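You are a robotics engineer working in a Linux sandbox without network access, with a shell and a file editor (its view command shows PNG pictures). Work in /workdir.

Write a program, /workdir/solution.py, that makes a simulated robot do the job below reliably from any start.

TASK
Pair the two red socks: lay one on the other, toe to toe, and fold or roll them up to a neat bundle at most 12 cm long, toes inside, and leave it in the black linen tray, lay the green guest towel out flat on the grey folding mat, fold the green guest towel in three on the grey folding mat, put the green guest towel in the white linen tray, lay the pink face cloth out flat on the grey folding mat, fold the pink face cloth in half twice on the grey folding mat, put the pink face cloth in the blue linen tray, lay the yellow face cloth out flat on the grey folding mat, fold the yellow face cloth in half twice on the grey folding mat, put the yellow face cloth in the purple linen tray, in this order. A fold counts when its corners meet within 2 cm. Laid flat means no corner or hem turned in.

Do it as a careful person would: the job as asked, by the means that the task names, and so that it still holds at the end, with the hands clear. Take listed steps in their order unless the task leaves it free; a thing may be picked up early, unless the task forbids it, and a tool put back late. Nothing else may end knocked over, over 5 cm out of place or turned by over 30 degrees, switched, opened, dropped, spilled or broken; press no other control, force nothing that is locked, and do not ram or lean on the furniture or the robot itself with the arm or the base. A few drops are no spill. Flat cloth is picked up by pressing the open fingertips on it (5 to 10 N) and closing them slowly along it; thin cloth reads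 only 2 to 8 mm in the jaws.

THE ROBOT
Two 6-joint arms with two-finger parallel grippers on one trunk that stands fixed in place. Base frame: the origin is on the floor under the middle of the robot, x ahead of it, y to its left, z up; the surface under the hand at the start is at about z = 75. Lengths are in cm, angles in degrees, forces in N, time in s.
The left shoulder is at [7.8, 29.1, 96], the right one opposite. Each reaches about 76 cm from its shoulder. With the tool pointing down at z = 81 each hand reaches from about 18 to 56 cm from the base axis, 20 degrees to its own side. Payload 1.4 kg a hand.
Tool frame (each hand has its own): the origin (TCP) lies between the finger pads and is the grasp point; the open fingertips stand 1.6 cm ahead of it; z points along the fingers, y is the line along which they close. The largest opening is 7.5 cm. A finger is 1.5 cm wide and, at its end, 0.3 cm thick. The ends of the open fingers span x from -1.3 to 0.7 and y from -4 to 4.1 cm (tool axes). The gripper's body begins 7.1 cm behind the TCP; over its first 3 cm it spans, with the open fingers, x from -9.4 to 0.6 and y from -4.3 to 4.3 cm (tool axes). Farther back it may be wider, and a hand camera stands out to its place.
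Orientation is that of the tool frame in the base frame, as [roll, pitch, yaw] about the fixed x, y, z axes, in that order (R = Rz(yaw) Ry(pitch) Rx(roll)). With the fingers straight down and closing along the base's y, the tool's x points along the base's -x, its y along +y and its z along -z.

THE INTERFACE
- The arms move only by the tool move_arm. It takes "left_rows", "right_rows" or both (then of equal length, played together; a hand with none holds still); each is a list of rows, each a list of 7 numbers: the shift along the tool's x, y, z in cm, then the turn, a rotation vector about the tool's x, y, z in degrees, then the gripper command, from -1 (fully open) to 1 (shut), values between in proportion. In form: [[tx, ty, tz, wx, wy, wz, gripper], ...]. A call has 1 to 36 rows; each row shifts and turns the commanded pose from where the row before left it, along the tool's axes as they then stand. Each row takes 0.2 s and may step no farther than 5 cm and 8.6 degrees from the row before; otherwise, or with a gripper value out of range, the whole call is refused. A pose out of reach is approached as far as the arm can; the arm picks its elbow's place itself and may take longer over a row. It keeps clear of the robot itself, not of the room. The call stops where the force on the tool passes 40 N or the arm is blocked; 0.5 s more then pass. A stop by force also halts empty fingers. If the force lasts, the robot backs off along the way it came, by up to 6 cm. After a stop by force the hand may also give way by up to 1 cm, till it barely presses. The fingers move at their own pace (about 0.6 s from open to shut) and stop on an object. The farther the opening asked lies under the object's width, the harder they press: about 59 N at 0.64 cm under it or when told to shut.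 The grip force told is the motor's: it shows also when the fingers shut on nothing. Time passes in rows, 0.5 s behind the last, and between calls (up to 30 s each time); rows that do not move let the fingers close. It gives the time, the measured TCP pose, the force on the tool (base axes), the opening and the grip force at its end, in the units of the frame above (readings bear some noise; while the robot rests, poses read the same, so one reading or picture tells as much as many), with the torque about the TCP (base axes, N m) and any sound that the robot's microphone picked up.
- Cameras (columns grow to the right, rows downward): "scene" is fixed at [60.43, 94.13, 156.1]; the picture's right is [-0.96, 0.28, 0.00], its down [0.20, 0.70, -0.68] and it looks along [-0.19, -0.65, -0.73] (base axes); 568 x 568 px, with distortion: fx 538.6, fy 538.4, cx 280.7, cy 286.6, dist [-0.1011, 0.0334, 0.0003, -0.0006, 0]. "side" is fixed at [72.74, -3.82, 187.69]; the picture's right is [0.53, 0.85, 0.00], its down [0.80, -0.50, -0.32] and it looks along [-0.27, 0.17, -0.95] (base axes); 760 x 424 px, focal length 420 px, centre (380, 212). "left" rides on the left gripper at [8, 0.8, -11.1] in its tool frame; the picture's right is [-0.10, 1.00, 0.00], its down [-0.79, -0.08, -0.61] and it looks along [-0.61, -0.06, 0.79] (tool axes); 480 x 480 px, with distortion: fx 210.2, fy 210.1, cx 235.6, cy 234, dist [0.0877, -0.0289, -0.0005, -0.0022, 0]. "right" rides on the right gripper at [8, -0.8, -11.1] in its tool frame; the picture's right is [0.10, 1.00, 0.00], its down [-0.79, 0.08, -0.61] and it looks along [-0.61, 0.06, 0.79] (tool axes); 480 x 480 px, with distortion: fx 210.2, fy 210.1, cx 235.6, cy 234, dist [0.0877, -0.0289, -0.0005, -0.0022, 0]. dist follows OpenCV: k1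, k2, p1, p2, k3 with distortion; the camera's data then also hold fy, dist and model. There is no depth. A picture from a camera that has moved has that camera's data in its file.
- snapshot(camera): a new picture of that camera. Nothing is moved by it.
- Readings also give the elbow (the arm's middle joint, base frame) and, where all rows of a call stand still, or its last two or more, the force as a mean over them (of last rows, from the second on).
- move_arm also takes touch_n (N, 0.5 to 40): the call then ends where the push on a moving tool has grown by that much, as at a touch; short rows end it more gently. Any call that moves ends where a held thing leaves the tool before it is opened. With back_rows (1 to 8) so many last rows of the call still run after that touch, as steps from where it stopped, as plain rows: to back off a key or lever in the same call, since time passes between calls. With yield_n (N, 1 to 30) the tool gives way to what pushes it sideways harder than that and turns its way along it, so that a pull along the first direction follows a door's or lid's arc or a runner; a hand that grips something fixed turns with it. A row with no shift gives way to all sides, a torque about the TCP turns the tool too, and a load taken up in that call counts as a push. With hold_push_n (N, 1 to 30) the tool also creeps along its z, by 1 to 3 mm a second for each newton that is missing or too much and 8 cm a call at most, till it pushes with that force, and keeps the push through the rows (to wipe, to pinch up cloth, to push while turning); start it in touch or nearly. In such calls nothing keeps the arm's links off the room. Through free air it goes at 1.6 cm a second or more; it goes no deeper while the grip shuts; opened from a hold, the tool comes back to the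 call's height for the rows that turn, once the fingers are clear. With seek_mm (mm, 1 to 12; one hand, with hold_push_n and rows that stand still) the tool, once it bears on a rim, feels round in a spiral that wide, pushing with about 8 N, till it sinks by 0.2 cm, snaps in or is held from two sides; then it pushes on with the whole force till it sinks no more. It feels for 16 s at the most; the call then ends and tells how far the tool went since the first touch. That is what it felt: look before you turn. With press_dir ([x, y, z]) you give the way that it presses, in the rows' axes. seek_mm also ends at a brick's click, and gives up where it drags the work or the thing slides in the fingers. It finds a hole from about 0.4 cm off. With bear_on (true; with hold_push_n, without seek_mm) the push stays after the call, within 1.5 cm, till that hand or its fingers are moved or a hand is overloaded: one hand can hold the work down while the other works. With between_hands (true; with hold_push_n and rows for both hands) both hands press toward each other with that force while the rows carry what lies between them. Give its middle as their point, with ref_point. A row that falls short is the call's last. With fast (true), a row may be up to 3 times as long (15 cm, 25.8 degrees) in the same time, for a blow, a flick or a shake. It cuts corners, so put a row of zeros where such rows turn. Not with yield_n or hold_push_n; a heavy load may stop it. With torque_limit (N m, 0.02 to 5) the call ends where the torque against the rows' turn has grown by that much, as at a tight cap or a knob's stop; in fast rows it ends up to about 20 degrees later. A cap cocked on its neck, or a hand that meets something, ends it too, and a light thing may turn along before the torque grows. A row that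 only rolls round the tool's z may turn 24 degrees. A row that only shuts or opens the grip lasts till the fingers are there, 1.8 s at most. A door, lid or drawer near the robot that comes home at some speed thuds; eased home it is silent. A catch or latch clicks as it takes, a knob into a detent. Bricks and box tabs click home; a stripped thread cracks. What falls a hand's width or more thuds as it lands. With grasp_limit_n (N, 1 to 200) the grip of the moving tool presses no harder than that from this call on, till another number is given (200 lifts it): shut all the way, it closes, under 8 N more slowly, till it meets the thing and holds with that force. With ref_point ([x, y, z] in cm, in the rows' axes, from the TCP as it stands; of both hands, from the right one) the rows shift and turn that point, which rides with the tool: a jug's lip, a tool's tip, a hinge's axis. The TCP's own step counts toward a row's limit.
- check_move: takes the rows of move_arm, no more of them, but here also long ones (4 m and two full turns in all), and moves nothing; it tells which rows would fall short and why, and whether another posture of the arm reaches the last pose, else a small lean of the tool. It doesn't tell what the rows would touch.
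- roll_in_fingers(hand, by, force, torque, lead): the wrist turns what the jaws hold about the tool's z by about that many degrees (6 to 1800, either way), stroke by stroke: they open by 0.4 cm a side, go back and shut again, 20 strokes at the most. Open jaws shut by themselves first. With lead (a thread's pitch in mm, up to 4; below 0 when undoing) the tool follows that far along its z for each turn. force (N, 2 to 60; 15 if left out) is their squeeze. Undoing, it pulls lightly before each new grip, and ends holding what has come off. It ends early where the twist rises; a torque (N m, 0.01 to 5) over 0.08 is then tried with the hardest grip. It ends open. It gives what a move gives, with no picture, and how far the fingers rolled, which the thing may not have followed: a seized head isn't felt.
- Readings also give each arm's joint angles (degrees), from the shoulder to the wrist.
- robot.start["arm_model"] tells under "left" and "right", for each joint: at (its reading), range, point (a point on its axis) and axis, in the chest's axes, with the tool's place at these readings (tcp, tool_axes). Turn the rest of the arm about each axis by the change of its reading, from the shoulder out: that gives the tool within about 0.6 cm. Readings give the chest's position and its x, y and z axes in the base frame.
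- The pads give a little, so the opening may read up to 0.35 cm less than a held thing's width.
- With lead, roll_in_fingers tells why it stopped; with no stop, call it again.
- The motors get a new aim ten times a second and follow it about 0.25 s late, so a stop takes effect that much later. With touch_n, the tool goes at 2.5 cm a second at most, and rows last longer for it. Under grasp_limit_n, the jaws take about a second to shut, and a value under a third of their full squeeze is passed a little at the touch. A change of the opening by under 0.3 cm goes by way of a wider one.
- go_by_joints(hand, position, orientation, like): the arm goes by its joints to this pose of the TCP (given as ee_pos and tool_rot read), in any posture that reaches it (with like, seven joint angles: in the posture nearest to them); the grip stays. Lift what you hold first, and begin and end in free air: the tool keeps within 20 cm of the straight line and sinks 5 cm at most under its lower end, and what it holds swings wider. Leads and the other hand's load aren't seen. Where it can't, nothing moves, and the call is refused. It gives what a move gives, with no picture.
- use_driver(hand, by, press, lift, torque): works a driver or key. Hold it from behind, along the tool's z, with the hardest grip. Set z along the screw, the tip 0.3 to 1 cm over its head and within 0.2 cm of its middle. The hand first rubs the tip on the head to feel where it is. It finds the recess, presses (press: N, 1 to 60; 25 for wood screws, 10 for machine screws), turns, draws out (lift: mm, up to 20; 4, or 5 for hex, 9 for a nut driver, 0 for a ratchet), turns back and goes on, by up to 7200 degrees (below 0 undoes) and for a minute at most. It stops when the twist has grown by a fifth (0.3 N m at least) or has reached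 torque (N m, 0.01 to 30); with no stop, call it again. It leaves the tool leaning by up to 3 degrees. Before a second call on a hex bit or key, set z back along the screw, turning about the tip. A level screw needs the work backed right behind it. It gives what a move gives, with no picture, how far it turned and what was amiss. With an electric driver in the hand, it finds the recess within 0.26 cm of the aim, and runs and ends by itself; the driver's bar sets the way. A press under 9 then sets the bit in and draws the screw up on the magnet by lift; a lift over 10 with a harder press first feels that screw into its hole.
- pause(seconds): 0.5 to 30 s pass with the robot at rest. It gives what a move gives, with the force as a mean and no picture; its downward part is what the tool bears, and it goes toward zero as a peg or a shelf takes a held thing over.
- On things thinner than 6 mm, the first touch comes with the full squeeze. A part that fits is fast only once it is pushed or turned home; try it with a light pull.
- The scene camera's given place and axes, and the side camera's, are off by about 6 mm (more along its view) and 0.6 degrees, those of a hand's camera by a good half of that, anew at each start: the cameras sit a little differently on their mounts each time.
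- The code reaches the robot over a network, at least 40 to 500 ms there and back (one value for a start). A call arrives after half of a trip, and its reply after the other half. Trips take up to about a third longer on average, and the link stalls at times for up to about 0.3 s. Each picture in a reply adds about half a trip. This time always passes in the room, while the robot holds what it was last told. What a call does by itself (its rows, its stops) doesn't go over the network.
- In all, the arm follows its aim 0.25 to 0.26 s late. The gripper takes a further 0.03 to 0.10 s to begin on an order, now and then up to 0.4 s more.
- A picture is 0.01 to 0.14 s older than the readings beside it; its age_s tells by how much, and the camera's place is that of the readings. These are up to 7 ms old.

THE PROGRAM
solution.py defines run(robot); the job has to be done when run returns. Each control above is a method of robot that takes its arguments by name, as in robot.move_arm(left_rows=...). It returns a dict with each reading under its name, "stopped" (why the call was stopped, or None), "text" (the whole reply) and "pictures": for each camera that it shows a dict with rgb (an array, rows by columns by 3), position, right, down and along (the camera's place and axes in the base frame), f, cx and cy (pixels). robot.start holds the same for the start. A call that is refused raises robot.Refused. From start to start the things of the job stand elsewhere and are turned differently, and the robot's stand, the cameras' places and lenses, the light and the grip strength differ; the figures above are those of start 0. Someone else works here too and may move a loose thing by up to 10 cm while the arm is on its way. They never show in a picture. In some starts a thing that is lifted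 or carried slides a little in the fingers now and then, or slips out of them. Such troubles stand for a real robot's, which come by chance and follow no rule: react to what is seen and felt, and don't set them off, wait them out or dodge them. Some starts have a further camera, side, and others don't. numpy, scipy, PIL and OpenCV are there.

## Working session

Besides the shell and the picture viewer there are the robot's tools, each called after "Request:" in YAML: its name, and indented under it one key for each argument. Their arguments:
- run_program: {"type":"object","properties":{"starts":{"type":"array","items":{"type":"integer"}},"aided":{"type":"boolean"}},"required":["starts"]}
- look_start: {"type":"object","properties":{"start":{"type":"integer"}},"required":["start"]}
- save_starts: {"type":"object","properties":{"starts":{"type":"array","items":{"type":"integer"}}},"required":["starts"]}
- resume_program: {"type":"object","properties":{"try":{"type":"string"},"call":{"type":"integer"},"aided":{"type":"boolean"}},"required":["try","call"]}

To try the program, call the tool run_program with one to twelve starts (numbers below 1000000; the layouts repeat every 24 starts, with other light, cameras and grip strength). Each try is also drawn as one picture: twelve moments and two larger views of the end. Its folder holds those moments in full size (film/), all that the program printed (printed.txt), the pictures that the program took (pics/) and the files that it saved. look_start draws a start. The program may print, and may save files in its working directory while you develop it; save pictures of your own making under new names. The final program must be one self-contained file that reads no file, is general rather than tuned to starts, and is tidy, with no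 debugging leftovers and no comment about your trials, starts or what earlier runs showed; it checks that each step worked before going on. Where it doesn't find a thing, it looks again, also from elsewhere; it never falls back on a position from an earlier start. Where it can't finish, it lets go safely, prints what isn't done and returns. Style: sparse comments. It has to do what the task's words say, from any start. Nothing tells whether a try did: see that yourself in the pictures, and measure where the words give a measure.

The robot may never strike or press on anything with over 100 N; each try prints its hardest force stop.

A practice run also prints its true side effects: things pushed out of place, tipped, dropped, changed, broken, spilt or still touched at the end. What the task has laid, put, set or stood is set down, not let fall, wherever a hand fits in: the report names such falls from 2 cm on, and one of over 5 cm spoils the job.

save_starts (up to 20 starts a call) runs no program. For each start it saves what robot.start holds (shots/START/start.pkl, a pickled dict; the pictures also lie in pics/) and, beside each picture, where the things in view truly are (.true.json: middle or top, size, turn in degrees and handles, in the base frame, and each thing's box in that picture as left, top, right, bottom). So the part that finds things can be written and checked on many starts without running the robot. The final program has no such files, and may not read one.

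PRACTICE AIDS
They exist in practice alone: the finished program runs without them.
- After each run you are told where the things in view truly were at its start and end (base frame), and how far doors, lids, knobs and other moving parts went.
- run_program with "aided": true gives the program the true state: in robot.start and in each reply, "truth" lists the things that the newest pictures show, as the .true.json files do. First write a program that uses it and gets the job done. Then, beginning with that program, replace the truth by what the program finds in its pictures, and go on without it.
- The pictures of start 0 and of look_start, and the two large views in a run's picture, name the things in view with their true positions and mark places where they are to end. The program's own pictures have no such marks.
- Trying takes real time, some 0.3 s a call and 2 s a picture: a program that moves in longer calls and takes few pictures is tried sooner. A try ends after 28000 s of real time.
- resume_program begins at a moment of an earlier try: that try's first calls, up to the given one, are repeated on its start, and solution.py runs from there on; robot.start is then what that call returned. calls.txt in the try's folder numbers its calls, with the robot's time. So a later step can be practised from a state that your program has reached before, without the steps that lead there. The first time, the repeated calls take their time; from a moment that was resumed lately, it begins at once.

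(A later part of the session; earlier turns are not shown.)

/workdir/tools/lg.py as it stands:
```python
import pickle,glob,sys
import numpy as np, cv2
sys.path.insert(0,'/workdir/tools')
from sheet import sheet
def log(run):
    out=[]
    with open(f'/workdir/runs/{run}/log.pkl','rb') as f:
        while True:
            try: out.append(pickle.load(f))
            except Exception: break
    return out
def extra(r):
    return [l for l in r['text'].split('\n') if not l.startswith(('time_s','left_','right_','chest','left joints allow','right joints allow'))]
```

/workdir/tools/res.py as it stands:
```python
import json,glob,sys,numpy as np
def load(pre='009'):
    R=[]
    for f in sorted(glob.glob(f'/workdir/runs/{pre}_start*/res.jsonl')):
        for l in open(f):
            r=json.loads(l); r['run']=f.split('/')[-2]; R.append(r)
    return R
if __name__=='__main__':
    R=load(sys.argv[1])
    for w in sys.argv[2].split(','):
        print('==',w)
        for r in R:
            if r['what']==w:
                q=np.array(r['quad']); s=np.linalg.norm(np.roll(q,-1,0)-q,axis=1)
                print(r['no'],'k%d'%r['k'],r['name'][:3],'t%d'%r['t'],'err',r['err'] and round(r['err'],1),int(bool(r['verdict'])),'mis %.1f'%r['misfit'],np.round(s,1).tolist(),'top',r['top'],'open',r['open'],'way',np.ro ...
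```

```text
truly, at the end (base frame, cm): linen sock top [65.9, 35.9, 75.4], turned 130.0 degrees; red sock middle [67.6, 36.7, 77.1], its own corners (two of the hem, then the upper outer ends) [[70.1, 35.7, 76.5], [62.6, 39.3, 75.9], [67.4, 39.4, 75.5], [69.9, 35.0, 75.5]], the middle of its top edge [63.4, 32.8, 76.8], 40% lying open; red sock middle [68.0, 35.9, 77.0], its own corners (two of the hem, then the upper outer ends) [[70.4, 36.5, 76.4], [62.5, 37.2, 76.7], [66.0, 38.8, 75.5], [67.2, 35.4, 75.5]], the middle of its top edge [64.8, 31.5, 75.9], 34% lying open; green guest towel middle [61.7, 7.5, 77.1], its own corners [[64.1, 15.4, 75.3], [71.1, 7.9, 75.7], [54.6, -2.3, 75.4], [50.4, 15.1, 75.7]], 32% lying open; grey folding mat top [34.0, 2.2, 75.3], turned 90.0 degrees; linen towel top [33.0, 33.8, 75.4], turned -90.0 degrees; pink face cloth middle [35.2, -30.4, 77.7], its own corners [[29.1, -22.9, 75.9], [31.4, -31.5, 75.3], [40.0, -32.8, 77.8], [34.0, -21.0, 76.0]], 22% lying open; linen pink top [24.4, 56.0, 75.4], turned -87.0 degrees; yellow face cloth middle [29.8, -2.9, 76.7], its own corners [[21.4, 2.1, 75.9], [22.3, -0.4, 76.7], [34.0, -5.7, 75.6], [30.4, -3.0, 75.6]], 33% lying open; linen yellow top [42.8, 51.8, 75.4], turned -87.0 degrees; white linen tray middle [33.0, 33.8, 76.5], turned -90.0 degrees
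truly, parts that move: light switch rocker turns from -7 (shut) to 7 (open) degrees: -7 at the start, -7 to -7 on the way, -7 at the end

start 41: the program ran to its end; ended at 574 s after 254 calls; force stops 17, the hardest at 52 N; side effects: wash sock0 is still touched; picture: runs/012_start41/film.png
truly, at the start (base frame, cm): linen sock top [67.5, 3.3, 75.4], turned -131.0 degrees; red sock middle [26.9, -27.9, 75.7], its own corners (two of the hem, then the upper outer ends) [[18.6, -39.9, 75.8], [32.8, -30.9, 75.8], [31.5, -13.4, 75.8], [25.9, -14.2, 76.0]], the middle of its top edge [25.5, -30.4, 75.4], 100% lying open; red sock middle [43.8, -26.8, 75.7], its own corners (two of the hem, then the upper outer ends) [[37.1, -39.7, 75.9], [50.0, -28.9, 75.9], [46.2, -11.8, 75.9], [40.8, -13.4, 76.0]], the middle of its top edge [42.7, -29.5, 75.4], 100% lying open; green guest towel middle [61.5, -21.6, 77.9], its own corners [[62.5, -14.4, 75.3], [69.8, -21.3, 75.8], [54.2, -32.8, 75.4], [65.0, -16.0, 80.0]], 21% lying open; grey folding mat top [34.0, -27.8, 75.3], turned 90.0 degrees; linen towel top [33.0, 3.7, 75.4], turned -90.0 degrees; pink face cloth middle [34.3, -59.9, 77.0], its own corners [[27.6, -53.7, 76.0], [31.1, -61.5, 75.3], [30.6, -71.0, 75.4], [30.6, -52.2, 76.8]], 29% lying open; linen pink top [26.0, 21.4, 75.4], turned -90.0 degrees; yellow face cloth middle [60.6, -47.1, 76.9], its own corners [[70.2, -43.7, 77.5], [67.9, -52.5, 75.3], [54.5, -58.5, 75.3], [64.3, -41.7, 76.0]], 35% lying open; linen yellow top [45.0, 21.8, 75.4], turned -91.0 degrees; address label middle [37.5, 38.0, 82.5], turned -90.0 degrees; label feeder middle [40.1, 38.0, 78.7], turned -90.0 degrees; blue linen tray middle [26.0, 21.4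, 76.5], turned -90.0 degrees; purple linen tray middle [45.0, 21.8, 76.5], turned -91.0 degrees; red tape gun middle [35.4, 52.9, 77.9], turned 2.0 degrees; white linen tray middle [33.0, 3.7, 76.5], turned -90.0 degrees
truly, at the end (base frame, cm): linen sock top [67.5, 3.3, 75.4], turned -131.0 degrees; red sock middle [32.2, -31.9, 77.3], its own corners (two of the hem, then the upper outer ends) [[32.5, -38.6, 80.8], [27.4, -34.2, 76.0], [33.9, -21.5, 79.5], [36.6, -21.7, 76.8]], the middle of its top edge [33.1, -36.4, 76.5], 60% lying open; red sock middle [40.3, -26.2, 75.8], its own corners (two of the hem, then the upper outer ends) [[41.2, -40.6, 75.5], [44.9, -24.9, 75.4], [40.3, -13.6, 76.6], [39.4, -14.3, 75.5]], the middle of its top edge [39.3, -29.1, 75.4], 86% lying open; green guest towel middle [60.4, -21.8, 77.0], its own corners [[62.5, -14.4, 75.3], [70.1, -21.1, 75.7], [54.1, -32.9, 75.4], [48.0, -15.6, 76.1]], 31% lying open; grey folding mat top [34.0, -27.8, 75.3], turned 90.0 degrees; linen towel top [34.9, -29.8, 76.0], turned -83.0 degrees; pink face cloth middle [34.3, -59.9, 77.0], its own corners [[27.6, -53.7, 76.0], [31.1, -61.5, 75.3], [30.6, -71.0, 75.4], [30.6, -52.2, 76.7]], 29% lying open; linen pink top [26.0, 21.4, 75.4], turned -90.0 degrees; yellow face cloth middle [47.2, -43.8, 76.7], its own corners [[61.9, -48.0, 75.6], [45.3, -54.9, 75.3], [33.4, -38.9, 76.5], [55.3, -37.3, 75.3]], 56% lying open; linen yellow top [45.0, 21.8, 75.4], turned -91.0 degrees; white linen tray middle [34.9, -29.8, 77.1], turned -83.0 degrees; address label middle [37.5, 38.0, 82.5], turned -90.0 degrees; red tape gun middle [35.4, 52.9, 77.9], turned 2.0 degrees; label feeder middle [40.1, 38.0, 78.7], turned -90.0 degrees; brown carton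 right bottom flap middle [25.8, 69.5, 75.4], turned to -0.0 degrees (shut 90.0, open 0.0); brown carton back bottom flap middle [25.4, 73.0, 76.1], turned to 0.0 degrees (shut 90.0, open 0.0)
truly, parts that move: brown carton right bottom flap turns from 90 (shut) to 0 (open) degrees: -0 at the start, -0 to -0 on the way, -0 at the end; brown carton back bottom flap turns from 90 (shut) to 0 (open) degrees: 0 at the start, 0 to 0 on the way, 0 at the end; brown carton right wall turns from 90 (shut) to 0 (open) degrees: 2 at the start, 2 to 2 on the way, 2 at the end
```

```bash
cd /workdir; cp -r src src_012; for s in 46 75; do echo == $s; tail -n 32 runs/012_start$s/say.txt | cut -c1-230; done; echo == 73; head -n 32 runs/012_start73/say.txt | cut -c1-200; tail -n 4 runs/012_start73/say.txt | cut -c1-200
```

```text
== 46
[#4 4/10] ABORT Traceback (most recent call last):
  File "solution.py",line 1930,in run
    f.get_bearings()
    ~~~~~~~~~~~~~~^^
  File "solution.py",line 952,in get_bearings
    raise Failed("can't find the grey folding mat")
<run_path>.Failed: can't find the grey folding mat

== 75
[#27 61/923] SOCKS fold 74.44 9.98 [2.9,2.2,1.1,1.2,2.1]
[#29 66/1083] tray black True [64.5,17.7] -22.0 [0.3,0.3]
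[#31 70/1268] close left [-0.3,-0.1] 0.0 yaw/lean -79.82 0.0
[#32 72/1358] down [28.8,-8.2,76.1] [1.5,-0.6,6.6]
[#33 78/1756] shut [27.8,-8.1,76.1] [-1.4,-0.6,5.2] 1.97 6.0
[#34 82/2013]    ! stopped in row 12 (left hand): the force on the tool passed its limit at 41 N (the readings are from after the stop); the commanded pose is now the measured one
[#34 82/2013] UPSET stopped in row 12 (left hand): the force on the tool passed its limit at 41 N (the readings are from after the stop); the commanded pose is now the measured one
[#40 95/2334] SOCKS look 122.48 17.42 [9.9,1.9,3.2,4.5,6.7]
[#42 100/2442] close left [-0.8,-1.4] 0.019999999552965164 yaw/lean -63.37 8.06
[#43 103/2528] down [39.6,-5.7,75.8] [1.6,-1.0,9.8]
[#44 108/2712] shut [38.3,-6.3,76.1] [-0.3,-0.2,5.2] 0.87 7.0
[#45 110/2782]    ! stopped in row 6 (left hand): the force on the tool passed its limit at 40 N (the readings are from after the stop); the commanded pose is now the measured one
[#45 110/2782] UPSET stopped in row 6 (left hand): the force on the tool passed its limit at 40 N (the readings are from after the stop); the commanded pose is now the measured one
[#51 122/3040] SOCKS look 120.12 17.6 [9.1,1.4,2.6,3.5,6.5]
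[#53 127/3128] close left [-0.1,-0.3] 0.019999999552965164 yaw/lean -24.72 4.0
[#54 129/3176] down [36.9,-2.1,75.9] [-1.1,1.2,3.9]
[#55 133/3372] shut [36.1,-3.8,75.9] [1.6,-2.2,6.0] 0.89 6.6
[#56 134/3430]    ! stopped in row 3 (left hand): the force on the tool passed its limit at 40 N (the readings are from after the stop); the commanded pose is now the measured one
[#56 134/3430] UPSET stopped in row 3 (left hand): the force on the tool passed its limit at 40 N (the readings are from after the stop); the commanded pose is now the measured one
[#62 146/3722] SOCKS look 120.04 17.26 [9.8,1.7,2.8,3.8,7.7]
[#64 151/3849] close left [-0.3,-0.8] 0.019999999552965164 yaw/lean -49.61 4.0
[#65 154/3993] down [37.4,-4.8,75.7] [-5.0,2.4,7.7]
[#66 159/4240] shut [36.6,-5.5,75.9] [0.9,-0.3,6.0] 0.88 9.2
[#67 160/4319]    ! stopped in row 4 (left hand): the force on the tool passed its limit at 40 N (the readings are from after the stop); the commanded pose is now the measured one
[#67 160/4319] UPSET stopped in row 4 (left hand): the force on the tool passed its limit at 40 N (the readings are from after the stop); the commanded pose is now the measured one
[#70 168/4588] ABORT w_of(name,self.robot.snapshot(camera=name)["pictures"][name],**options)
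                              ~~~~~~~~~~~~~~~~~~~^^^^^^^^^^^^^
  File "solution.py",line 1808,in call
    if time.time()-self.t0>self.cap: raise TimeUp()
                                     ^^^^^^^^^^^^^^
<run_path>.TimeUp

== 73
[#0 0/0] trays black [71.5,31.0] [0.3,-0.8] white [32.5,31.0] [-0.2,-1.8] blue [24.5,52.5] [-0.2,-1.2] purple [44.5,49.5] [0.1,-1.7]
[#0 0/0] JOB socks
[#2 4/6] SOCKS look 186.6 28.69 [17.1,17.4,18.4,18.5,17.5]
[#2 4/7] stack 2.27 [45.0,3.9] [28.6,-2.5]
[#4 8/14] close left [-0.1,0.1] 0.029999999329447746 yaw/lean 18.72 37.18
[#5 8/16] close right [0.1,0.6] 0.0 yaw/lean -31.92 14.55
[#6 10/20] down [41.8,19.1,75.9] [-8.2,0.2,16.5] [35.7,-7.0,75.6] [-0.2,-0.3,9.1]
[#7 14/51] shut [42.6,17.7,76.0] [-2.8,0.3,8.6] 0.27 17.8 [36.4,-5.8,75.7] [-0.8,-1.2,8.1] 0.25 21.4
[#11 24/109] SOCKS look 220.04 29.24 [1.2,2.9,1.0,1.8,2.0]
[#13 28/116] close right [1.5,0.9] 0.019999999552965164 yaw/lean -4.34 9.89
[#14 30/119] down [21.9,-13.5,75.8] [0.3,0.2,1.6]
[#15 35/247] shut [21.9,-13.0,75.7] [-0.4,1.6,6.8] 0.4 17.4
[#16 36/303]    ! stopped in row 4 (right hand): the force on the tool passed its limit at 40 N (the readings are from after the stop); the commanded pose is now the measured one
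[#16 36/303] UPSET stopped in row 4 (right hand): the force on the tool passed its limit at 40 N (the readings are from after the stop); the commanded pose is now the measured one
[#24 48/374] SOCKS look 211.8 28.28 [0.5,2.8,1.7,1.5,2.1]
[#26 51/378] close left [-0.1,-0.1] 0.0 yaw/lean -25.25 4.0
[#27 53/405] down [26.5,11.9,75.8] [-0.2,-0.2,1.8]
[#28 60/699] shut [26.2,11.5,75.5] [-0.6,8.0,4.3] 4.58 15.2
[#29 62/747]    ! stopped in row 4 (left hand): the force on the tool passed its limit at 40 N (the readings are from after the stop); the commanded pose is now the measured one
[#29 62/747] UPSET stopped in row 4 (left hand): the force on the tool passed its limit at 40 N (the readings are from after the stop); the commanded pose is now the measured one
[#31 70/1002]    ! stopped in row 7 (left hand): the force on the tool passed its limit at 40 N (the readings are from after the stop); the commanded pose is now the measured one
[#32 71/1045]    ! stopped in row 4 (left hand): the force on the tool passed its limit at 40 N (the readings are from after the stop); the commanded pose is now the measured one
[#34 72/1088]    ! stopped in row 4 (left hand): the force on the tool passed its limit at 40 N (the readings are from after the stop); the commanded pose is now the measured one
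[#37 74/1141]    ! stopped in row 4 (left hand): the force on the tool passed its limit at 40 N (the readings are from after the stop); the commanded pose is now the measured one
[#40 75/1194]    ! stopped in row 4 (left hand): the force on the tool passed its limit at 40 N (the readings are from after the stop); the commanded pose is now the measured one
[#41 75/1198] FAILED Traceback (most recent call last):
  File "solution.py",line 1932,in run
    try: tap.say('JOB socks'); f.do_socks(); tap.say('DONE socks')
                               ~~~~~~~~~~^^
  File "solution.py",line 1734,in do_socks
    pieces = self.survey("red",around)[:2]
             ~~~~~~~~~~~^^^^^^^^^^^^^^^
    if time.time()-self.t0>self.cap: raise TimeUp()
                                     ^^^^^^^^^^^^^^
<run_path>.TimeUp
```

```bash
cd /workdir; for s in 72 81 84 76 43 74 77 62 41; do echo == $s; grep -h "JOB\|DONE\|UPSET\|FAILED\|Failed\|Error" runs/012_start$s/say.txt | grep -v "JOB" | sed 's/\[#\([0-9]*\) \([0-9]*\)\/[0-9]*\]/\2/; s/the [a-z]* \(face cloth\|guest towel\)//; s/ \(green\|pink\|yellow\) \(face cloth\|guest towel\)//' | cut -c1-50 | tr '\n' ';'; echo; done
```

```text
== 72
88 DONE socks;378 UPSET  lies askew;702 UPSET can't get hold of ;739 UPSET can't get hold of ;1037 UPSET can't get hold of ;1116 UPSET  lies askew;1503 UPSET  lies askew;
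== 81
107 DONE socks;311 UPSET  lies askew;1261 FAILED Traceback (most recent call last):;    raise Failed(f"the {linen.name} won't lie flat;<run_path>.Failed:  won't lie flat;
== 84
97 DONE socks;334 DONE;707 DONE;1403 UPSET  lies askew;
== 76
90 DONE socks;171 UPSET  lies askew;543 UPSET  lies askew;758 UPSET  lies askew;1129 DONE;1311 UPSET  lies askew;1491 UPSET  isn't in its tray;
== 43
105 DONE socks;271 UPSET  lies askew;511 UPSET  lies askew;718 UPSET  isn't in its tray;1015 DONE;1238 UPSET  lies askew;
== 74
89 DONE socks;254 DONE;706 DONE;735 UPSET stopped in row 2 (left hand): the arm wa;1015 UPSET  lies askew;1272 DONE;1439 UPSET  lies askew;
== 77
92 DONE socks;280 DONE;593 UPSET  isn't in its tray;971 UPSET  isn't in its tray;1388 UPSET  isn't in its tray;
== 62
87 DONE socks;224 UPSET  lies askew;371 DONE;535 DONE;923 DONE;1078 UPSET  lies askew;1398 UPSET  isn't in its tray;
== 41
351 UPSET stopped in row 3 (right hand): the force;357 FAILED Traceback (most recent call last):;    raise Failed("the red socks won't make a neat ;<run_path>.Failed: the red socks won't make a neat;372 UPSET stopped in row 9 (right hand): the force;435 UPSET stopped in row 5 (right hand): the force;490 UPSET stopped in row 9 (right hand): the force;510 FAILED );551 FAILED );
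```

```bash
cd /workdir; cat tools/slow.py; python3 tools/slow.py 34 012_start73 012_start75 012_start41 012_start72 012_start76 012_start43; head -n 24 runs/012_start75/say.txt | cut -c1-170; head -n 40 runs/012_start41/say.txt | cut -c1-170
```

```text
import sys; sys.path.insert(0,'/workdir/tools')
from lg import *
import re
for run in sys.argv[2:]:
    L=log(run); says={}
    for l in open(f'/workdir/runs/{run}/say.txt'):
        m=re.match(r'\[#(\d+) \S+ (\S+) ?(\S*)',l)
        if m and m.group(2) in('shut','SOCKS','JOB','!','over','in','taut','NOTE'): says.setdefault(int(m.group(1)),[]).append(m.group(2)[:5]+(':'+m.group(3)[:4] if m.group(2) in('SOCKS','JOB','NOTE') else ''))
    t0=r0=0; out=[]
    for i,(name,kw,r,t) in enumerate(L[:int(sys.argv[1])]):
        if name=='move_arm':
            g=''.join('/%.2f'%r[h+'_finger_gap'] for h in('left','right') if h+'_rows' in kw and kw[h+'_rows'][-1][6]>0.9)
            out.append('%d%s%s'%((t-r0)/(r['time_s']-t0),'P' if 'hold_push_n' in kw else '',g))
        t0=r.get('time_s',t0); r0=t
        out+=['<'+s+'>' for s in says.get(i+1,[]) if s not in('shut','over')]
    print(run,' '.join(out)); print()
012_start73 1 <SOCKS:look> 1 2 7P/0.27/0.25 8/0.25/0.26 6 1 <SOCKS:look> 1 2 26P/0.40 42/0.33 34/0.33 11 1 1 1 <SOCKS:look> 1 14 38P/4.58 36/4.59 35/4.54 31 35 29

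012_start75 1 <SOCKS:look> 1 1 6P/0.27/0.26 9/0.27/0.26 5 1 <SOCKS:look> 1 1 5P/0.37 13/0.35 38 33 <SOCKS:fold> 25 22 37P/0.83 34/0.63 41 28 <SOCKS:fold> 35 41 45 59P/1.97 64/0.65

012_start41 1 1 <SOCKS:look> 1 1 6P/0.27 5/0.27 4 1 1 <SOCKS:look> 1 2 6P/0.35 5/0.35 4 1 1 <SOCKS:look> 1 2 4P/0.37 5/0.37 3 1 0 <SOCKS:look>

012_start72 1 1 <SOCKS:look> 1 1 7P/0.25/0.23 10/0.24/0.27 8 1 <SOCKS:look> 1 4 9P/0.61 10/0.54 10 2 <SOCKS:fold> 1 2 8P/0.85 9/0.83 5 3 <SOCKS:fold> 1 1 4

012_start76 1 <SOCKS:look> 1 1 8P/0.28/0.27 8/0.28/0.27 8 1 1 <SOCKS:look> 1 4 8P/0.43 9/0.43 8 5 <SOCKS:fold> 1 2 7P/1.14 9/0.83 6 2 <SOCKS:fold> 1 1 6

012_start43 1 <SOCKS:look> 1 1 6P/0.23/0.24 6/0.24/0.25 5 1 <SOCKS:look> 1 2 7P/0.29 23/0.30 7 2 <SOCKS:fold> 1 1 7P/0.64 9/0.46 5 1 <SOCKS:fold> 1 1 2 9P/1.88 17/1.56

[#0 0/1] trays black [65.5,17.5] [0.8,0.1] white [34.5,13.0] [0.7,-0.9] blue [27.0,31.0] [0.2,-0.6] purple [45.5,31.0] [0.7,-0.6]
[#0 0/1] JOB socks
[#2 4/7] SOCKS look 185.12 28.81 [15.2,15.4,15.5,15.5,15.4]
[#2 4/7] stack 0.75 [47.5,-18.7] [32.0,-18.8]
[#4 10/15] close left [-0.1,0.0] 0.019999999552965164 yaw/lean 14.78 21.36
[#5 10/17] close right [-0.3,-0.3] 0.0 yaw/lean -27.51 14.55
[#6 12/21] down [43.3,-4.2,75.7] [-0.4,-0.4,3.4] [38.7,-31.2,75.5] [-0.5,-0.8,8.1]
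[#7 17/53] shut [43.9,-5.6,75.6] [-0.3,0.3,5.8] 0.27 8.3 [39.5,-29.7,75.6] [-0.3,-0.3,4.8] 0.26 8.3
[#11 28/109] SOCKS look 204.6 28.99 [1.5,2.2,0.9,1.7,1.4]
[#13 31/114] close right [0.1,0.0] 0.009999999776482582 yaw/lean -5.71 14.74
[#14 33/117] down [24.1,-31.0,76.0] [0.5,0.3,5.7]
[#15 37/144] shut [24.2,-29.6,75.6] [1.0,-0.7,5.3] 0.37 20.2
[#16 40/184] over [-0.4,-0.3,0.7] [-0.5,-1.8,0.8] 0.35
[#19 45/358] SOCKS fold 115.32 17.51 [1.6,1.7,1.2,1.5,2.4]
[#21 47/432] close right [0.0,-0.1] 0.0 yaw/lean 10.18 18.0
[#22 49/475] down [30.5,-20.3,76.3] [-1.5,-0.7,1.7]
[#23 54/656] shut [30.3,-19.0,75.8] [0.5,-1.7,6.1] 0.83 6.9
[#24 57/759] over [-0.2,-1.3,0.3] [-0.8,-4.6,-0.2] 0.63
[#27 61/923] SOCKS fold 74.44 9.98 [2.9,2.2,1.1,1.2,2.1]
[#29 66/1083] tray black True [64.5,17.7] -22.0 [0.3,0.3]
[#31 70/1268] close left [-0.3,-0.1] 0.0 yaw/lean -79.82 0.0
[#32 72/1358] down [28.8,-8.2,76.1] [1.5,-0.6,6.6]
[#33 78/1756] shut [27.8,-8.1,76.1] [-1.4,-0.6,5.2] 1.97 6.0
[#34 82/2013]    ! stopped in row 12 (left hand): the force on the tool passed its limit at 41 N (the readings are from after the stop); the commanded pose is now the mea
[#0 0/0] trays black [68.1,4.0] [0.1,0.8] white [34.1,4.5] [0.6,0.9] blue [27.1,21.5] [0.6,0.2] purple [46.6,22.5] [1.1,0.8]
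[#0 0/0] JOB socks
[#4 6/11] SOCKS look 185.24 28.8 [18.5,17.3,14.8,14.9,17.2]
[#4 6/11] stack 10.41 [47.6,-27.9] [30.4,-29.5]
[#6 9/16] close right [0.0,0.1] 0.0 yaw/lean -23.44 4.0
[#7 10/19] down [46.1,-13.3,75.7] [-1.8,-1.2,2.6]
[#8 15/48] shut [45.5,-14.6,75.6] [0.4,-0.0,7.6] 0.27 17.0
[#14 28/99] SOCKS look 184.6 28.72 [32.7,17.7,28.5,27.8,18.4]
[#16 31/105] close right [0.6,0.1] 0.019999999552965164 yaw/lean 2.16 27.27
[#17 33/109] down [44.2,-14.4,75.8] [-2.3,-1.5,12.3]
[#18 37/139] shut [44.7,-16.0,75.8] [-1.8,-0.2,8.2] 0.35 16.8
[#24 51/192] SOCKS look 184.0 28.67 [20.3,12.8,7.4,8.9,14.3]
[#26 54/197] close right [0.1,-0.1] 0.0 yaw/lean 11.61 14.55
[#27 56/201] down [42.0,-39.8,75.7] [-1.6,-0.5,4.8]
[#28 60/223] shut [41.8,-38.2,75.6] [-0.4,-0.9,8.8] 0.37 16.7
[#34 74/269] SOCKS look 185.12 28.86 [41.2,22.0,21.7,20.4,23.1]
[#36 77/273] close right [0.0,-0.1] 0.0 yaw/lean 21.9 4.0
[#37 79/276] down [43.9,-30.4,75.5] [0.5,0.4,3.7]
[#38 84/298] shut [43.4,-29.0,75.5] [2.0,-0.1,7.7] 0.3 18.2
[#44 97/339] SOCKS look 183.64 28.75 [21.0,17.8,10.9,13.4,17.5]
[#44 97/340] stack 10.63 [46.2,-20.0] [30.3,-29.5]
[#46 100/345] close right [-0.1,-0.3] 0.009999999776482582 yaw/lean -6.04 8.06
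[#47 102/348] down [40.1,-32.7,75.6] [-0.6,-0.1,3.1]
[#48 106/403] shut [40.3,-31.0,75.5] [0.1,-0.5,8.2] 0.36 16.3
[#54 119/492] SOCKS look 184.0 28.69 [40.6,19.3,22.3,20.0,21.8]
[#54 119/493] stack 26.63 [30.4,-29.5] [46.1,-20.4]
[#56 122/498] close right [-0.1,-0.1] 0.009999999776482582 yaw/lean 5.25 8.06
[#57 124/503] down [40.1,-33.0,75.6] [-1.4,0.3,4.0]
[#58 128/522] shut [40.0,-31.2,75.5] [0.6,-0.2,7.8] 0.36 14.1
[#64 141/564] SOCKS look 183.2 28.67 [23.4,17.3,11.1,14.0,17.0]
[#66 144/568] close right [-0.1,-0.1] 0.0 yaw/lean 10.9 4.0
[#67 146/571] down [41.2,-30.8,75.7] [-0.8,-0.4,0.6]
[#68 151/599] shut [40.9,-29.2,75.5] [2.1,-0.4,8.3] 0.43 17.7
[#74 165/707] SOCKS look 183.2 28.73 [37.2,23.1,22.6,21.4,23.9]
[#76 167/711] close right [0.1,-0.1] 0.009999999776482582 yaw/lean 15.3 8.06
[#77 169/713] down [44.8,-30.5,75.6] [0.2,0.1,2.8]
[#78 173/750] shut [44.5,-29.1,75.5] [0.8,-0.9,8.7] 0.31 16.9
[#84 187/789] SOCKS look 183.72 28.74 [22.0,18.0,11.7,13.5,17.6]
[#86 190/793] close right [-0.3,0.1] 0.019999999552965164 yaw/lean -9.32 4.0
[#87 192/795] down [42.5,-7.4,77.3] [0.8,-3.5,29.2]
```

View /workdir/runs/012_start73/film.png

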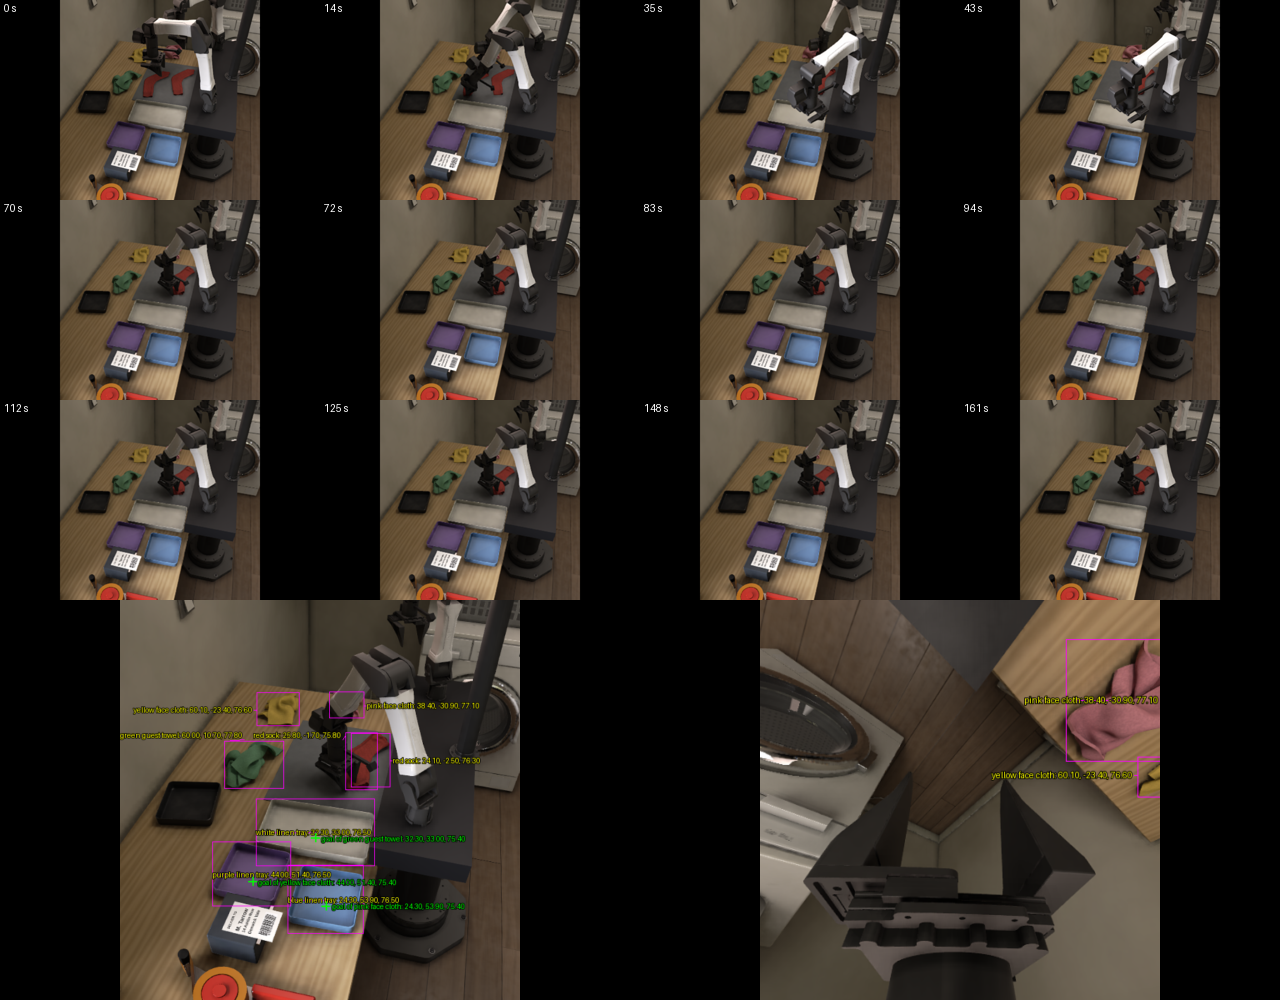

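```bash
cd /workdir; python3 tools/res.py 012 half,quarter,part,third,stowed | sed 's/ anchor1=\([0-9.]*\)/ a1=\1/; s/ anchor=/ a=/; s/squeeze=/sq=/; s/ way \[[^]]*\]//; s/ open [0-9.]*//; s/ top / z/' | cut -c1-200
```

```text
== half
43 k24 pin t221 err 4.9 1 mis 0.4 [14.1, 24.6, 14.0, 25.4] z77.3 r/l past=1.0 tuck=0.0 arc=0.55 away=1.5 a1=0.8 push=4.0 sq=8.0
43 k53 pin t511 err 5.6 0 mis 0.7 [13.7, 25.2, 14.7, 24.9] z78.2 l/r past=1.0 tuck=0.0 arc=0.8 away=1.5 a1=0.0 push=4.0 sq=8.0
43 k66 pin t653 err 3.1 1 mis 0.8 [24.3, 12.6, 25.8, 13.6] z77.7 r/l past=0.5 tuck=1.2 arc=0.55 away=1.5 a1=0.0 push=7.0 sq=14.0
43 k97 pin t943 err 3.6 1 mis 0.5 [24.4, 13.0, 24.8, 13.8] z77.5 r/l past=0.5 tuck=0.0 arc=0.55 away=0 a1=0.0 push=7.0 sq=14.0
43 k125 pin t1211 err 3.6 1 mis 0.7 [13.2, 24.9, 13.8, 26.0] z77.8 r/l past=0.5 tuck=1.2 arc=0.55 away=0 a1=0.0 push=4.0 sq=8.0
62 k27 yel t224 err 5.6 1 mis 0.6 [14.4, 25.1, 12.7, 23.8] z78.2 l/r past=0.5 tuck=1.2 arc=0.55 away=1.5 a1=0.8 push=7.0 sq=8.0
62 k37 yel t320 err 4.1 1 mis 0.6 [13.6, 25.3, 13.3, 23.7] z77.8 l/r past=1.0 tuck=0.0 arc=0.55 away=1.5 a1=0.8 push=4.0 sq=8.0
62 k56 yel t485 err 3.4 1 mis 0.6 [24.5, 12.8, 24.3, 13.1] z77.8 l/r past=0.5 tuck=0.0 arc=0.55 away=0 a1=0.8 push=7.0 sq=14.0
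62 k99 yel t872 err 4.3 1 mis 0.6 [13.2, 25.1, 13.4, 23.9] z77.1 l/r past=1.0 tuck=1.2 arc=0.55 away=0 a1=0.8 push=7.0 sq=14.0
62 k119 yel t1057 err 3.7 1 mis 0.7 [24.7, 12.6, 25.4, 13.4] z77.6 r/l past=0.5 tuck=0.0 arc=0.55 away=1.5 a1=0.0 push=7.0 sq=14.0
62 k142 yel t1289 err 3.0 1 mis 0.4 [24.2, 13.4, 24.9, 12.8] z77.6 r/l past=1.0 tuck=0.0 arc=0.55 away=0 a1=0.8 push=4.0 sq=14.0
74 k21 yel t184 err 2.1 1 mis 0.7 [24.3, 12.0, 25.2, 12.0] z77.5 r/l past=0.5 tuck=0.0 arc=0.8 away=1.5 a1=0.0 push=7.0 sq=8.0
74 k75 yel t636 err 3.3 1 mis 0.6 [24.3, 12.2, 25.2, 13.5] z77.2 r/l past=0.5 tuck=0.0 arc=0.8 away=0 a1=0.0 push=4.0 sq=14.0
74 k107 yel t965 err 2.8 1 mis 0.4 [12.7, 24.2, 13.2, 25.6] z77.7 r/l past=1.0 tuck=0.0 arc=0.55 away=0 a1=0.0 push=4.0 sq=8.0
74 k139 yel t1229 err 3.4 1 mis 0.5 [12.8, 23.9, 13.3, 25.5] z77.2 r/l past=1.0 tuck=0.0 arc=0.55 away=1.5 a1=0.0 push=7.0 sq=14.0
74 k159 yel t1421 err 3.2 1 mis 0.9 [13.2, 23.2, 12.4, 25.7] z78.0 r/l past=1.0 tuck=0.0 arc=0.55 away=0 a1=0.8 push=7.0 sq=8.0
76 k21 pin t171 err 5.1 1 mis 0.7 [24.4, 14.4, 26.2, 13.3] z77.4 r/l past=1.0 tuck=1.2 arc=0.55 away=1.5 a1=0.8 push=4.0 sq=8.0
76 k56 pin t513 err 3.5 1 mis 0.6 [24.5, 13.5, 26.1, 14.0] z77.3 r/l past=1.0 tuck=1.2 arc=0.55 away=0 a1=0.8 push=4.0 sq=14.0
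76 k78 pin t726 err 4.8 1 mis 0.4 [25.9, 14.0, 24.7, 14.0] z77.7 l/r past=0.5 tuck=0.0 arc=0.8 away=1.5 a1=0.8 push=7.0 sq=8.0
76 k118 pin t1085 err 4.1 1 mis 0.6 [13.3, 24.2, 14.0, 25.0] z77.4 r/l past=1.0 tuck=1.2 arc=0.55 away=0 a1=0.0 push=4.0 sq=14.0
76 k138 pin t1285 err 3.8 0 mis 0.6 [24.9, 9.8, 25.5, 10.1] z78.9 r/l past=0.5 tuck=1.2 arc=0.8 away=1.5 a1=0.0 push=7.0 sq=8.0
76 k155 pin t1439 err 3.7 1 mis 0.5 [13.2, 23.8, 13.8, 25.8] z77.3 r/l past=0.5 tuck=0.0 arc=0.55 away=1.5 a1=0.0 push=7.0 sq=14.0
77 k25 yel t223 err 3.8 1 mis 0.7 [12.7, 24.1, 13.2, 24.9] z77.4 r/l past=1.0 tuck=1.2 arc=0.55 away=0 a1=0.0 push=4.0 sq=8.0
77 k60 yel t533 err 3.6 1 mis 0.5 [23.2, 12.5, 25.0, 12.4] z77.1 r/l past=0.5 tuck=1.2 arc=0.55 away=1.5 a1=0.8 push=4.0 sq=8.0
77 k101 yel t895 err 4.2 1 mis 0.4 [13.6, 24.1, 13.0, 24.8] z77.2 r/l past=1.0 tuck=1.2 arc=0.8 away=1.5 a1=0.8 push=4.0 sq=14.0
77 k147 yel t1298 err 3.5 1 mis 0.7 [12.9, 23.3, 12.5, 25.2] z77.5 r/l past=1.0 tuck=1.2 arc=0.55 away=1.5 a1=0.8 push=7.0 sq=8.0
== quarter
43 k29 pin t271 err 25.5 0 mis 0.6 [14.0, 24.6, 13.9, 24.8] z77.0 l place=0.2 past=0.3 bite=0.75 lip=0.6 dip=14.0 end=1.9 arc=0.9 away=0 a=0.6 push=4.0 sq=8.0
43 k68 pin t673 err 3.1 1 mis 1.0 [14.1, 13.6, 13.4, 12.7] z78.7 l place=0.0 past=0.3 bite=0.4 lip=0.6 dip=14.0 end=1.9 arc=0.9 away=1.5 a=1.0 push=7.0 sq=14.0
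43 k102 pin t980 err 4.0 0 mis 0.9 [14.7, 13.7, 13.5, 13.2] z79.7 l place=0.0 past=1.0 bite=0.75 lip=0.6 dip=5.0 end=1.9 arc=0.6 away=0 a=0.6 push=4.0 sq=14.0
43 k127 pin t1237 err 24.4 0 mis 0.6 [12.8, 24.1, 13.7, 25.2] z77.7 l place=0.2 past=0.3 bite=0.75 lip=0.6 dip=9.0 end=1.9 arc=0.9 away=1.5 a=1.0 push=7.0 sq=8.0
62 k39 yel t340 err 4.0 0 mis 0.8 [14.6, 12.0, 13.7, 12.9] z79.6 r place=0.0 past=1.0 bite=0.75 lip=1.1 dip=9.0 end=1.9 arc=0.6 away=1.5 a=1.0 push=7.0 sq=14.0
62 k58 yel t503 err 3.9 1 mis 0.7 [13.4, 12.4, 13.5, 13.4] z80.0 r place=0.2 past=0.3 bite=0.4 lip=0.6 dip=9.0 end=2.6 arc=0.9 away=1.5 a=1.3 push=4.0 sq=14.0
62 k101 yel t893 err 4.5 1 mis 1.5 [14.4, 12.6, 14.4, 12.9] z79.1 r place=0.2 past=1.0 bite=0.75 lip=1.1 dip=14.0 end=1.9 arc=0.9 away=1.5 a=0.6 push=4.0 sq=14.0
62 k121 yel t1077 err 10.4 0 mis 3.0 [18.1, 13.2, 12.4, 13.4] z79.7 r place=0.0 past=0.3 bite=0.75 lip=0.6 dip=9.0 end=1.9 arc=0.9 away=1.5 a=1.3 push=4.0 sq=14.0
62 k147 yel t1326 err 4.0 1 mis 0.7 [13.6, 13.4, 13.2, 14.1] z78.8 r place=0.2 past=1.0 bite=0.4 lip=0.6 dip=14.0 end=1.9 arc=0.9 away=0 a=1.3 push=7.0 sq=8.0
74 k26 yel t218 err 2.1 1 mis 1.2 [13.4, 12.3, 11.9, 13.8] z79.4 r place=0.0 past=1.0 bite=0.75 lip=0.6 dip=9.0 end=1.9 arc=0.9 away=1.5 a=1.0 push=7.0 sq=14.0
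74 k79 yel t668 err 4.7 0 mis 2.8 [13.5, 13.3, 13.7, 12.7] z80.7 r place=0.2 past=1.0 bite=0.75 lip=1.1 dip=9.0 end=2.6 arc=0.9 away=0 a=0.0 push=7.0 sq=8.0
74 k114 yel t1014 err 24.7 0 mis 0.8 [12.8, 24.1, 12.6, 24.7] z77.6 r place=0.0 past=0.3 bite=0.75 lip=0.6 dip=9.0 end=1.9 arc=0.9 away=0 a=0.0 push=7.0 sq=8.0
74 k141 yel t1247 err 4.1 1 mis 1.1 [12.7, 12.9, 14.5, 12.4] z81.4 r place=0.2 past=1.0 bite=0.75 lip=1.1 dip=9.0 end=2.6 arc=0.9 away=1.5 a=1.0 push=4.0 sq=14.0
74 k161 yel t1438 err 15.3 0 mis 3.7 [13.4, 18.1, 12.6, 16.0] z79.7 r place=0.2 past=1.0 bite=0.4 lip=1.1 dip=5.0 end=1.9 arc=0.6 away=1.5 a=0.6 push=4.0 sq=14.0
76 k60 pin t542 err 20.0 0 mis 3.7 [22.0, 14.9, 17.0, 13.1] z79.4 r place=0.2 past=1.0 bite=0.4 lip=0.6 dip=5.0 end=1.9 arc=0.9 away=0 a=1.0 push=7.0 sq=8.0
76 k82 pin t757 err 16.8 0 mis 4.5 [16.3, 12.7, 19.6, 15.0] z79.0 r place=0.0 past=0.3 bite=0.4 lip=0.6 dip=5.0 end=2.6 arc=0.9 away=0 a=0.0 push=7.0 sq=14.0
76 k120 pin t1104 err 3.7 1 mis 0.8 [13.9, 13.2, 13.4, 12.6] z79.6 r place=0.0 past=1.0 bite=0.75 lip=1.1 dip=14.0 end=2.6 arc=0.6 away=0 a=0.6 push=7.0 sq=14.0
76 k157 pin t1460 err 4.0 1 mis 0.6 [14.2, 13.8, 13.4, 13.7] z79.6 r place=0.2 past=0.3 bite=0.4 lip=0.6 dip=5.0 end=1.9 arc=0.9 away=1.5 a=0.0 push=7.0 sq=14.0
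77 k29 yel t252 err 4.3 1 mis 0.8 [13.7, 13.9, 13.1, 12.5] z78.5 l place=0.2 past=0.3 bite=0.75 lip=0.6 dip=9.0 end=1.9 arc=0.9 away=0 a=1.3 push=7.0 sq=14.0
77 k64 yel t562 err 3.2 1 mis 0.7 [13.8, 13.3, 12.7, 13.0] z79.2 l place=0.2 past=1.0 bite=0.75 lip=1.1 dip=5.0 end=1.9 arc=0.9 away=1.5 a=1.3 push=7.0 sq=8.0
77 k105 yel t924 err 3.6 1 mis 0.8 [12.1, 12.9, 12.0, 14.1] z79.4 l place=0.0 past=0.3 bite=0.4 lip=1.1 dip=14.0 end=1.9 arc=0.6 away=0 a=0.0 push=7.0 sq=14.0
77 k151 yel t1325 err 3.8 1 mis 0.7 [13.4, 13.3, 13.0, 13.3] z78.6 l place=0.0 past=0.3 bite=0.4 lip=0.6 dip=5.0 end=2.6 arc=0.6 away=0 a=1.0 push=7.0 sq=8.0
== part
72 k41 gre t378 err 9.6 0 mis 5.1 [26.1, 25.4, 25.7, 29.3] z79.5 l/r a1=0.8 push=4.0 sq=8.0 loose=0.8 reach=14.4 away=0
72 k117 gre t1116 err 7.1 0 mis 1.9 [25.5, 22.5, 27.0, 22.7] z78.6 l/r a1=0.8 push=4.0 sq=14.0 loose=0.8 reach=14.4 away=1.5
72 k156 gre t1502 err 5.3 0 mis 5.3 [28.3, 24.2, 26.4, 24.2] z79.0 l/r a1=0.0 push=4.0 sq=14.0 loose=0.8 reach=14.4 away=1.5
81 k31 gre t310 err 8.0 0 mis 10.7 [21.8, 23.3, 19.3, 24.9] z80.6 l/r a1=0.8 push=7.0 sq=8.0 loose=0.8 reach=14.4 away=1.5
84 k28 gre t263 err 4.4 1 mis 1.0 [27.0, 26.2, 23.0, 25.5] z78.1 l/r a1=0.8 push=7.0 sq=14.0 loose=0.8 reach=14.4 away=1.5
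84 k65 gre t635 err 4.2 1 mis 1.0 [24.0, 26.6, 23.3, 25.7] z78.7 l/r a1=0.0 push=7.0 sq=8.0 loose=0.2 reach=14.4 away=1.5
84 k141 gre t1402 err 5.7 0 mis 3.1 [20.3, 27.1, 21.3, 26.5] z79.2 l/r a1=0.8 push=4.0 sq=8.0 loose=0.8 reach=14.4 away=0
== third
84 k31 gre t294 err 3.7 1 mis 0.7 [14.6, 24.9, 12.7, 27.0] z78.9 r/l past=0.7 arc=0.55 away=0 a1=0.0 push=7.0 sq=14.0
84 k68 gre t661 err 4.1 1 mis 1.0 [11.5, 27.1, 11.8, 27.4] z78.8 r/l past=0.7 arc=0.8 away=0 a1=0.8 push=4.0 sq=8.0
== stowed
43 k106 pin t1015 err 5.3 0 mis 1.8 [12.5, 15.8, 14.0, 13.1] z78.7 l by=knot bite=0.75 lip=0.6 dip=9.0 a=1.0 push=4.0 sq=8.0 drag=1.5 peel=0.3 tilt=0 open=2.0
62 k43 yel t370 err 5.9 0 mis 3.3 [12.9, 12.7, 13.8, 15.2] z79.4 l by=knot bite=0.4 lip=1.1 dip=5.0 a=0.0 push=4.0 sq=14.0 drag=0.0 peel=0.3 tilt=30 open=2.0
62 k62 yel t535 err 3.7 0 mis 1.7 [13.0, 12.6, 13.1, 12.8] z79.6 l by=spine bite=0.75 lip=0.6 dip=14.0 a=0.6 push=4.0 sq=14.0 drag=1.5 peel=0.3 tilt=0 open=2.0
62 k105 yel t922 err 4.5 1 mis 0.8 [12.9, 12.9, 14.0, 12.5] z79.0 l by=mid bite=0.75 lip=0.6 dip=14.0 a=1.3 push=4.0 sq=8.0 drag=0.0 peel=0.85 tilt=0 open=2.0
74 k30 yel t253 err 3.4 1 mis 1.2 [13.3, 13.0, 12.0, 12.0] z79.2 l by=any bite=0.75 lip=0.6 dip=9.0 a=1.0 push=7.0 sq=8.0 drag=0.0 peel=0.3 tilt=30 open=3.5
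74 k83 yel t705 err 4.0 0 mis 2.3 [13.2, 13.5, 12.4, 14.1] z78.4 l by=mid bite=0.75 lip=0.6 dip=9.0 a=1.3 push=4.0 sq=8.0 drag=1.5 peel=0.85 tilt=30 open=3.5
74 k143 yel t1272 err 6.6 0 mis 3.6 [16.2, 12.9, 11.9, 12.4] z79.6 l by=any bite=0.4 lip=1.1 dip=14.0 a=1.0 push=4.0 sq=14.0 drag=0.0 peel=0.85 tilt=30 open=3.5
76 k122 pin t1129 err 3.1 1 mis 1.1 [13.4, 13.0, 13.8, 12.8] z79.2 l by=spine bite=0.4 lip=1.1 dip=14.0 a=0.0 push=7.0 sq=8.0 drag=1.5 peel=0.3 tilt=0 open=3.5
76 k161 pin t1490 err 16.7 0 mis 3.4 [12.2, 19.0, 16.2, 23.3] z80.9 l by=any bite=0.75 lip=1.1 dip=14.0 a=0.0 push=4.0 sq=14.0 drag=1.5 peel=0.85 tilt=30 open=3.5
77 k33 yel t279 err 4.8 0 mis 2.3 [12.1, 13.4, 14.0, 11.6] z79.6 l by=spine bite=0.4 lip=0.6 dip=9.0 a=1.3 push=7.0 sq=8.0 drag=0.0 peel=0.3 tilt=30 open=2.0
77 k68 yel t592 err 7.1 0 mis 3.1 [16.2, 13.3, 12.4, 11.5] z78.8 l by=near bite=0.4 lip=1.1 dip=14.0 a=1.0 push=4.0 sq=14.0 drag=0.0 peel=0.3 tilt=30 open=3.5
77 k111 yel t970 err 9.3 0 mis 6.1 [14.1, 16.9, 14.0, 14.2] z80.7 l by=spine bite=0.75 lip=1.1 dip=5.0 a=1.3 push=4.0 sq=14.0 drag=0.0 peel=0.85 tilt=30 open=2.0
77 k161 yel t1387 err 17.5 0 mis 4.8 [22.5, 13.7, 24.3, 14.7] z79.7 l by=corner bite=0.4 lip=0.6 dip=9.0 a=0.0 push=4.0 sq=8.0 drag=0.0 peel=0.3 tilt=0 open=3.5
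84 k35 gre t334 err 3.7 1 mis 1.0 [25.9, 11.9, 25.4, 13.9] z79.5 l by=end bite=0.75 lip=0.6 dip=14.0 a=0.0 push=4.0 sq=14.0 drag=0.0 peel=0.3 tilt=30 open=3.5
84 k72 gre t707 err 4.9 0 mis 1.4 [12.4, 27.7, 14.1, 25.4] z78.8 l by=end bite=0.75 lip=1.1 dip=5.0 a=0.6 push=7.0 sq=14.0 drag=1.5 peel=0.3 tilt=30 open=2.0
```

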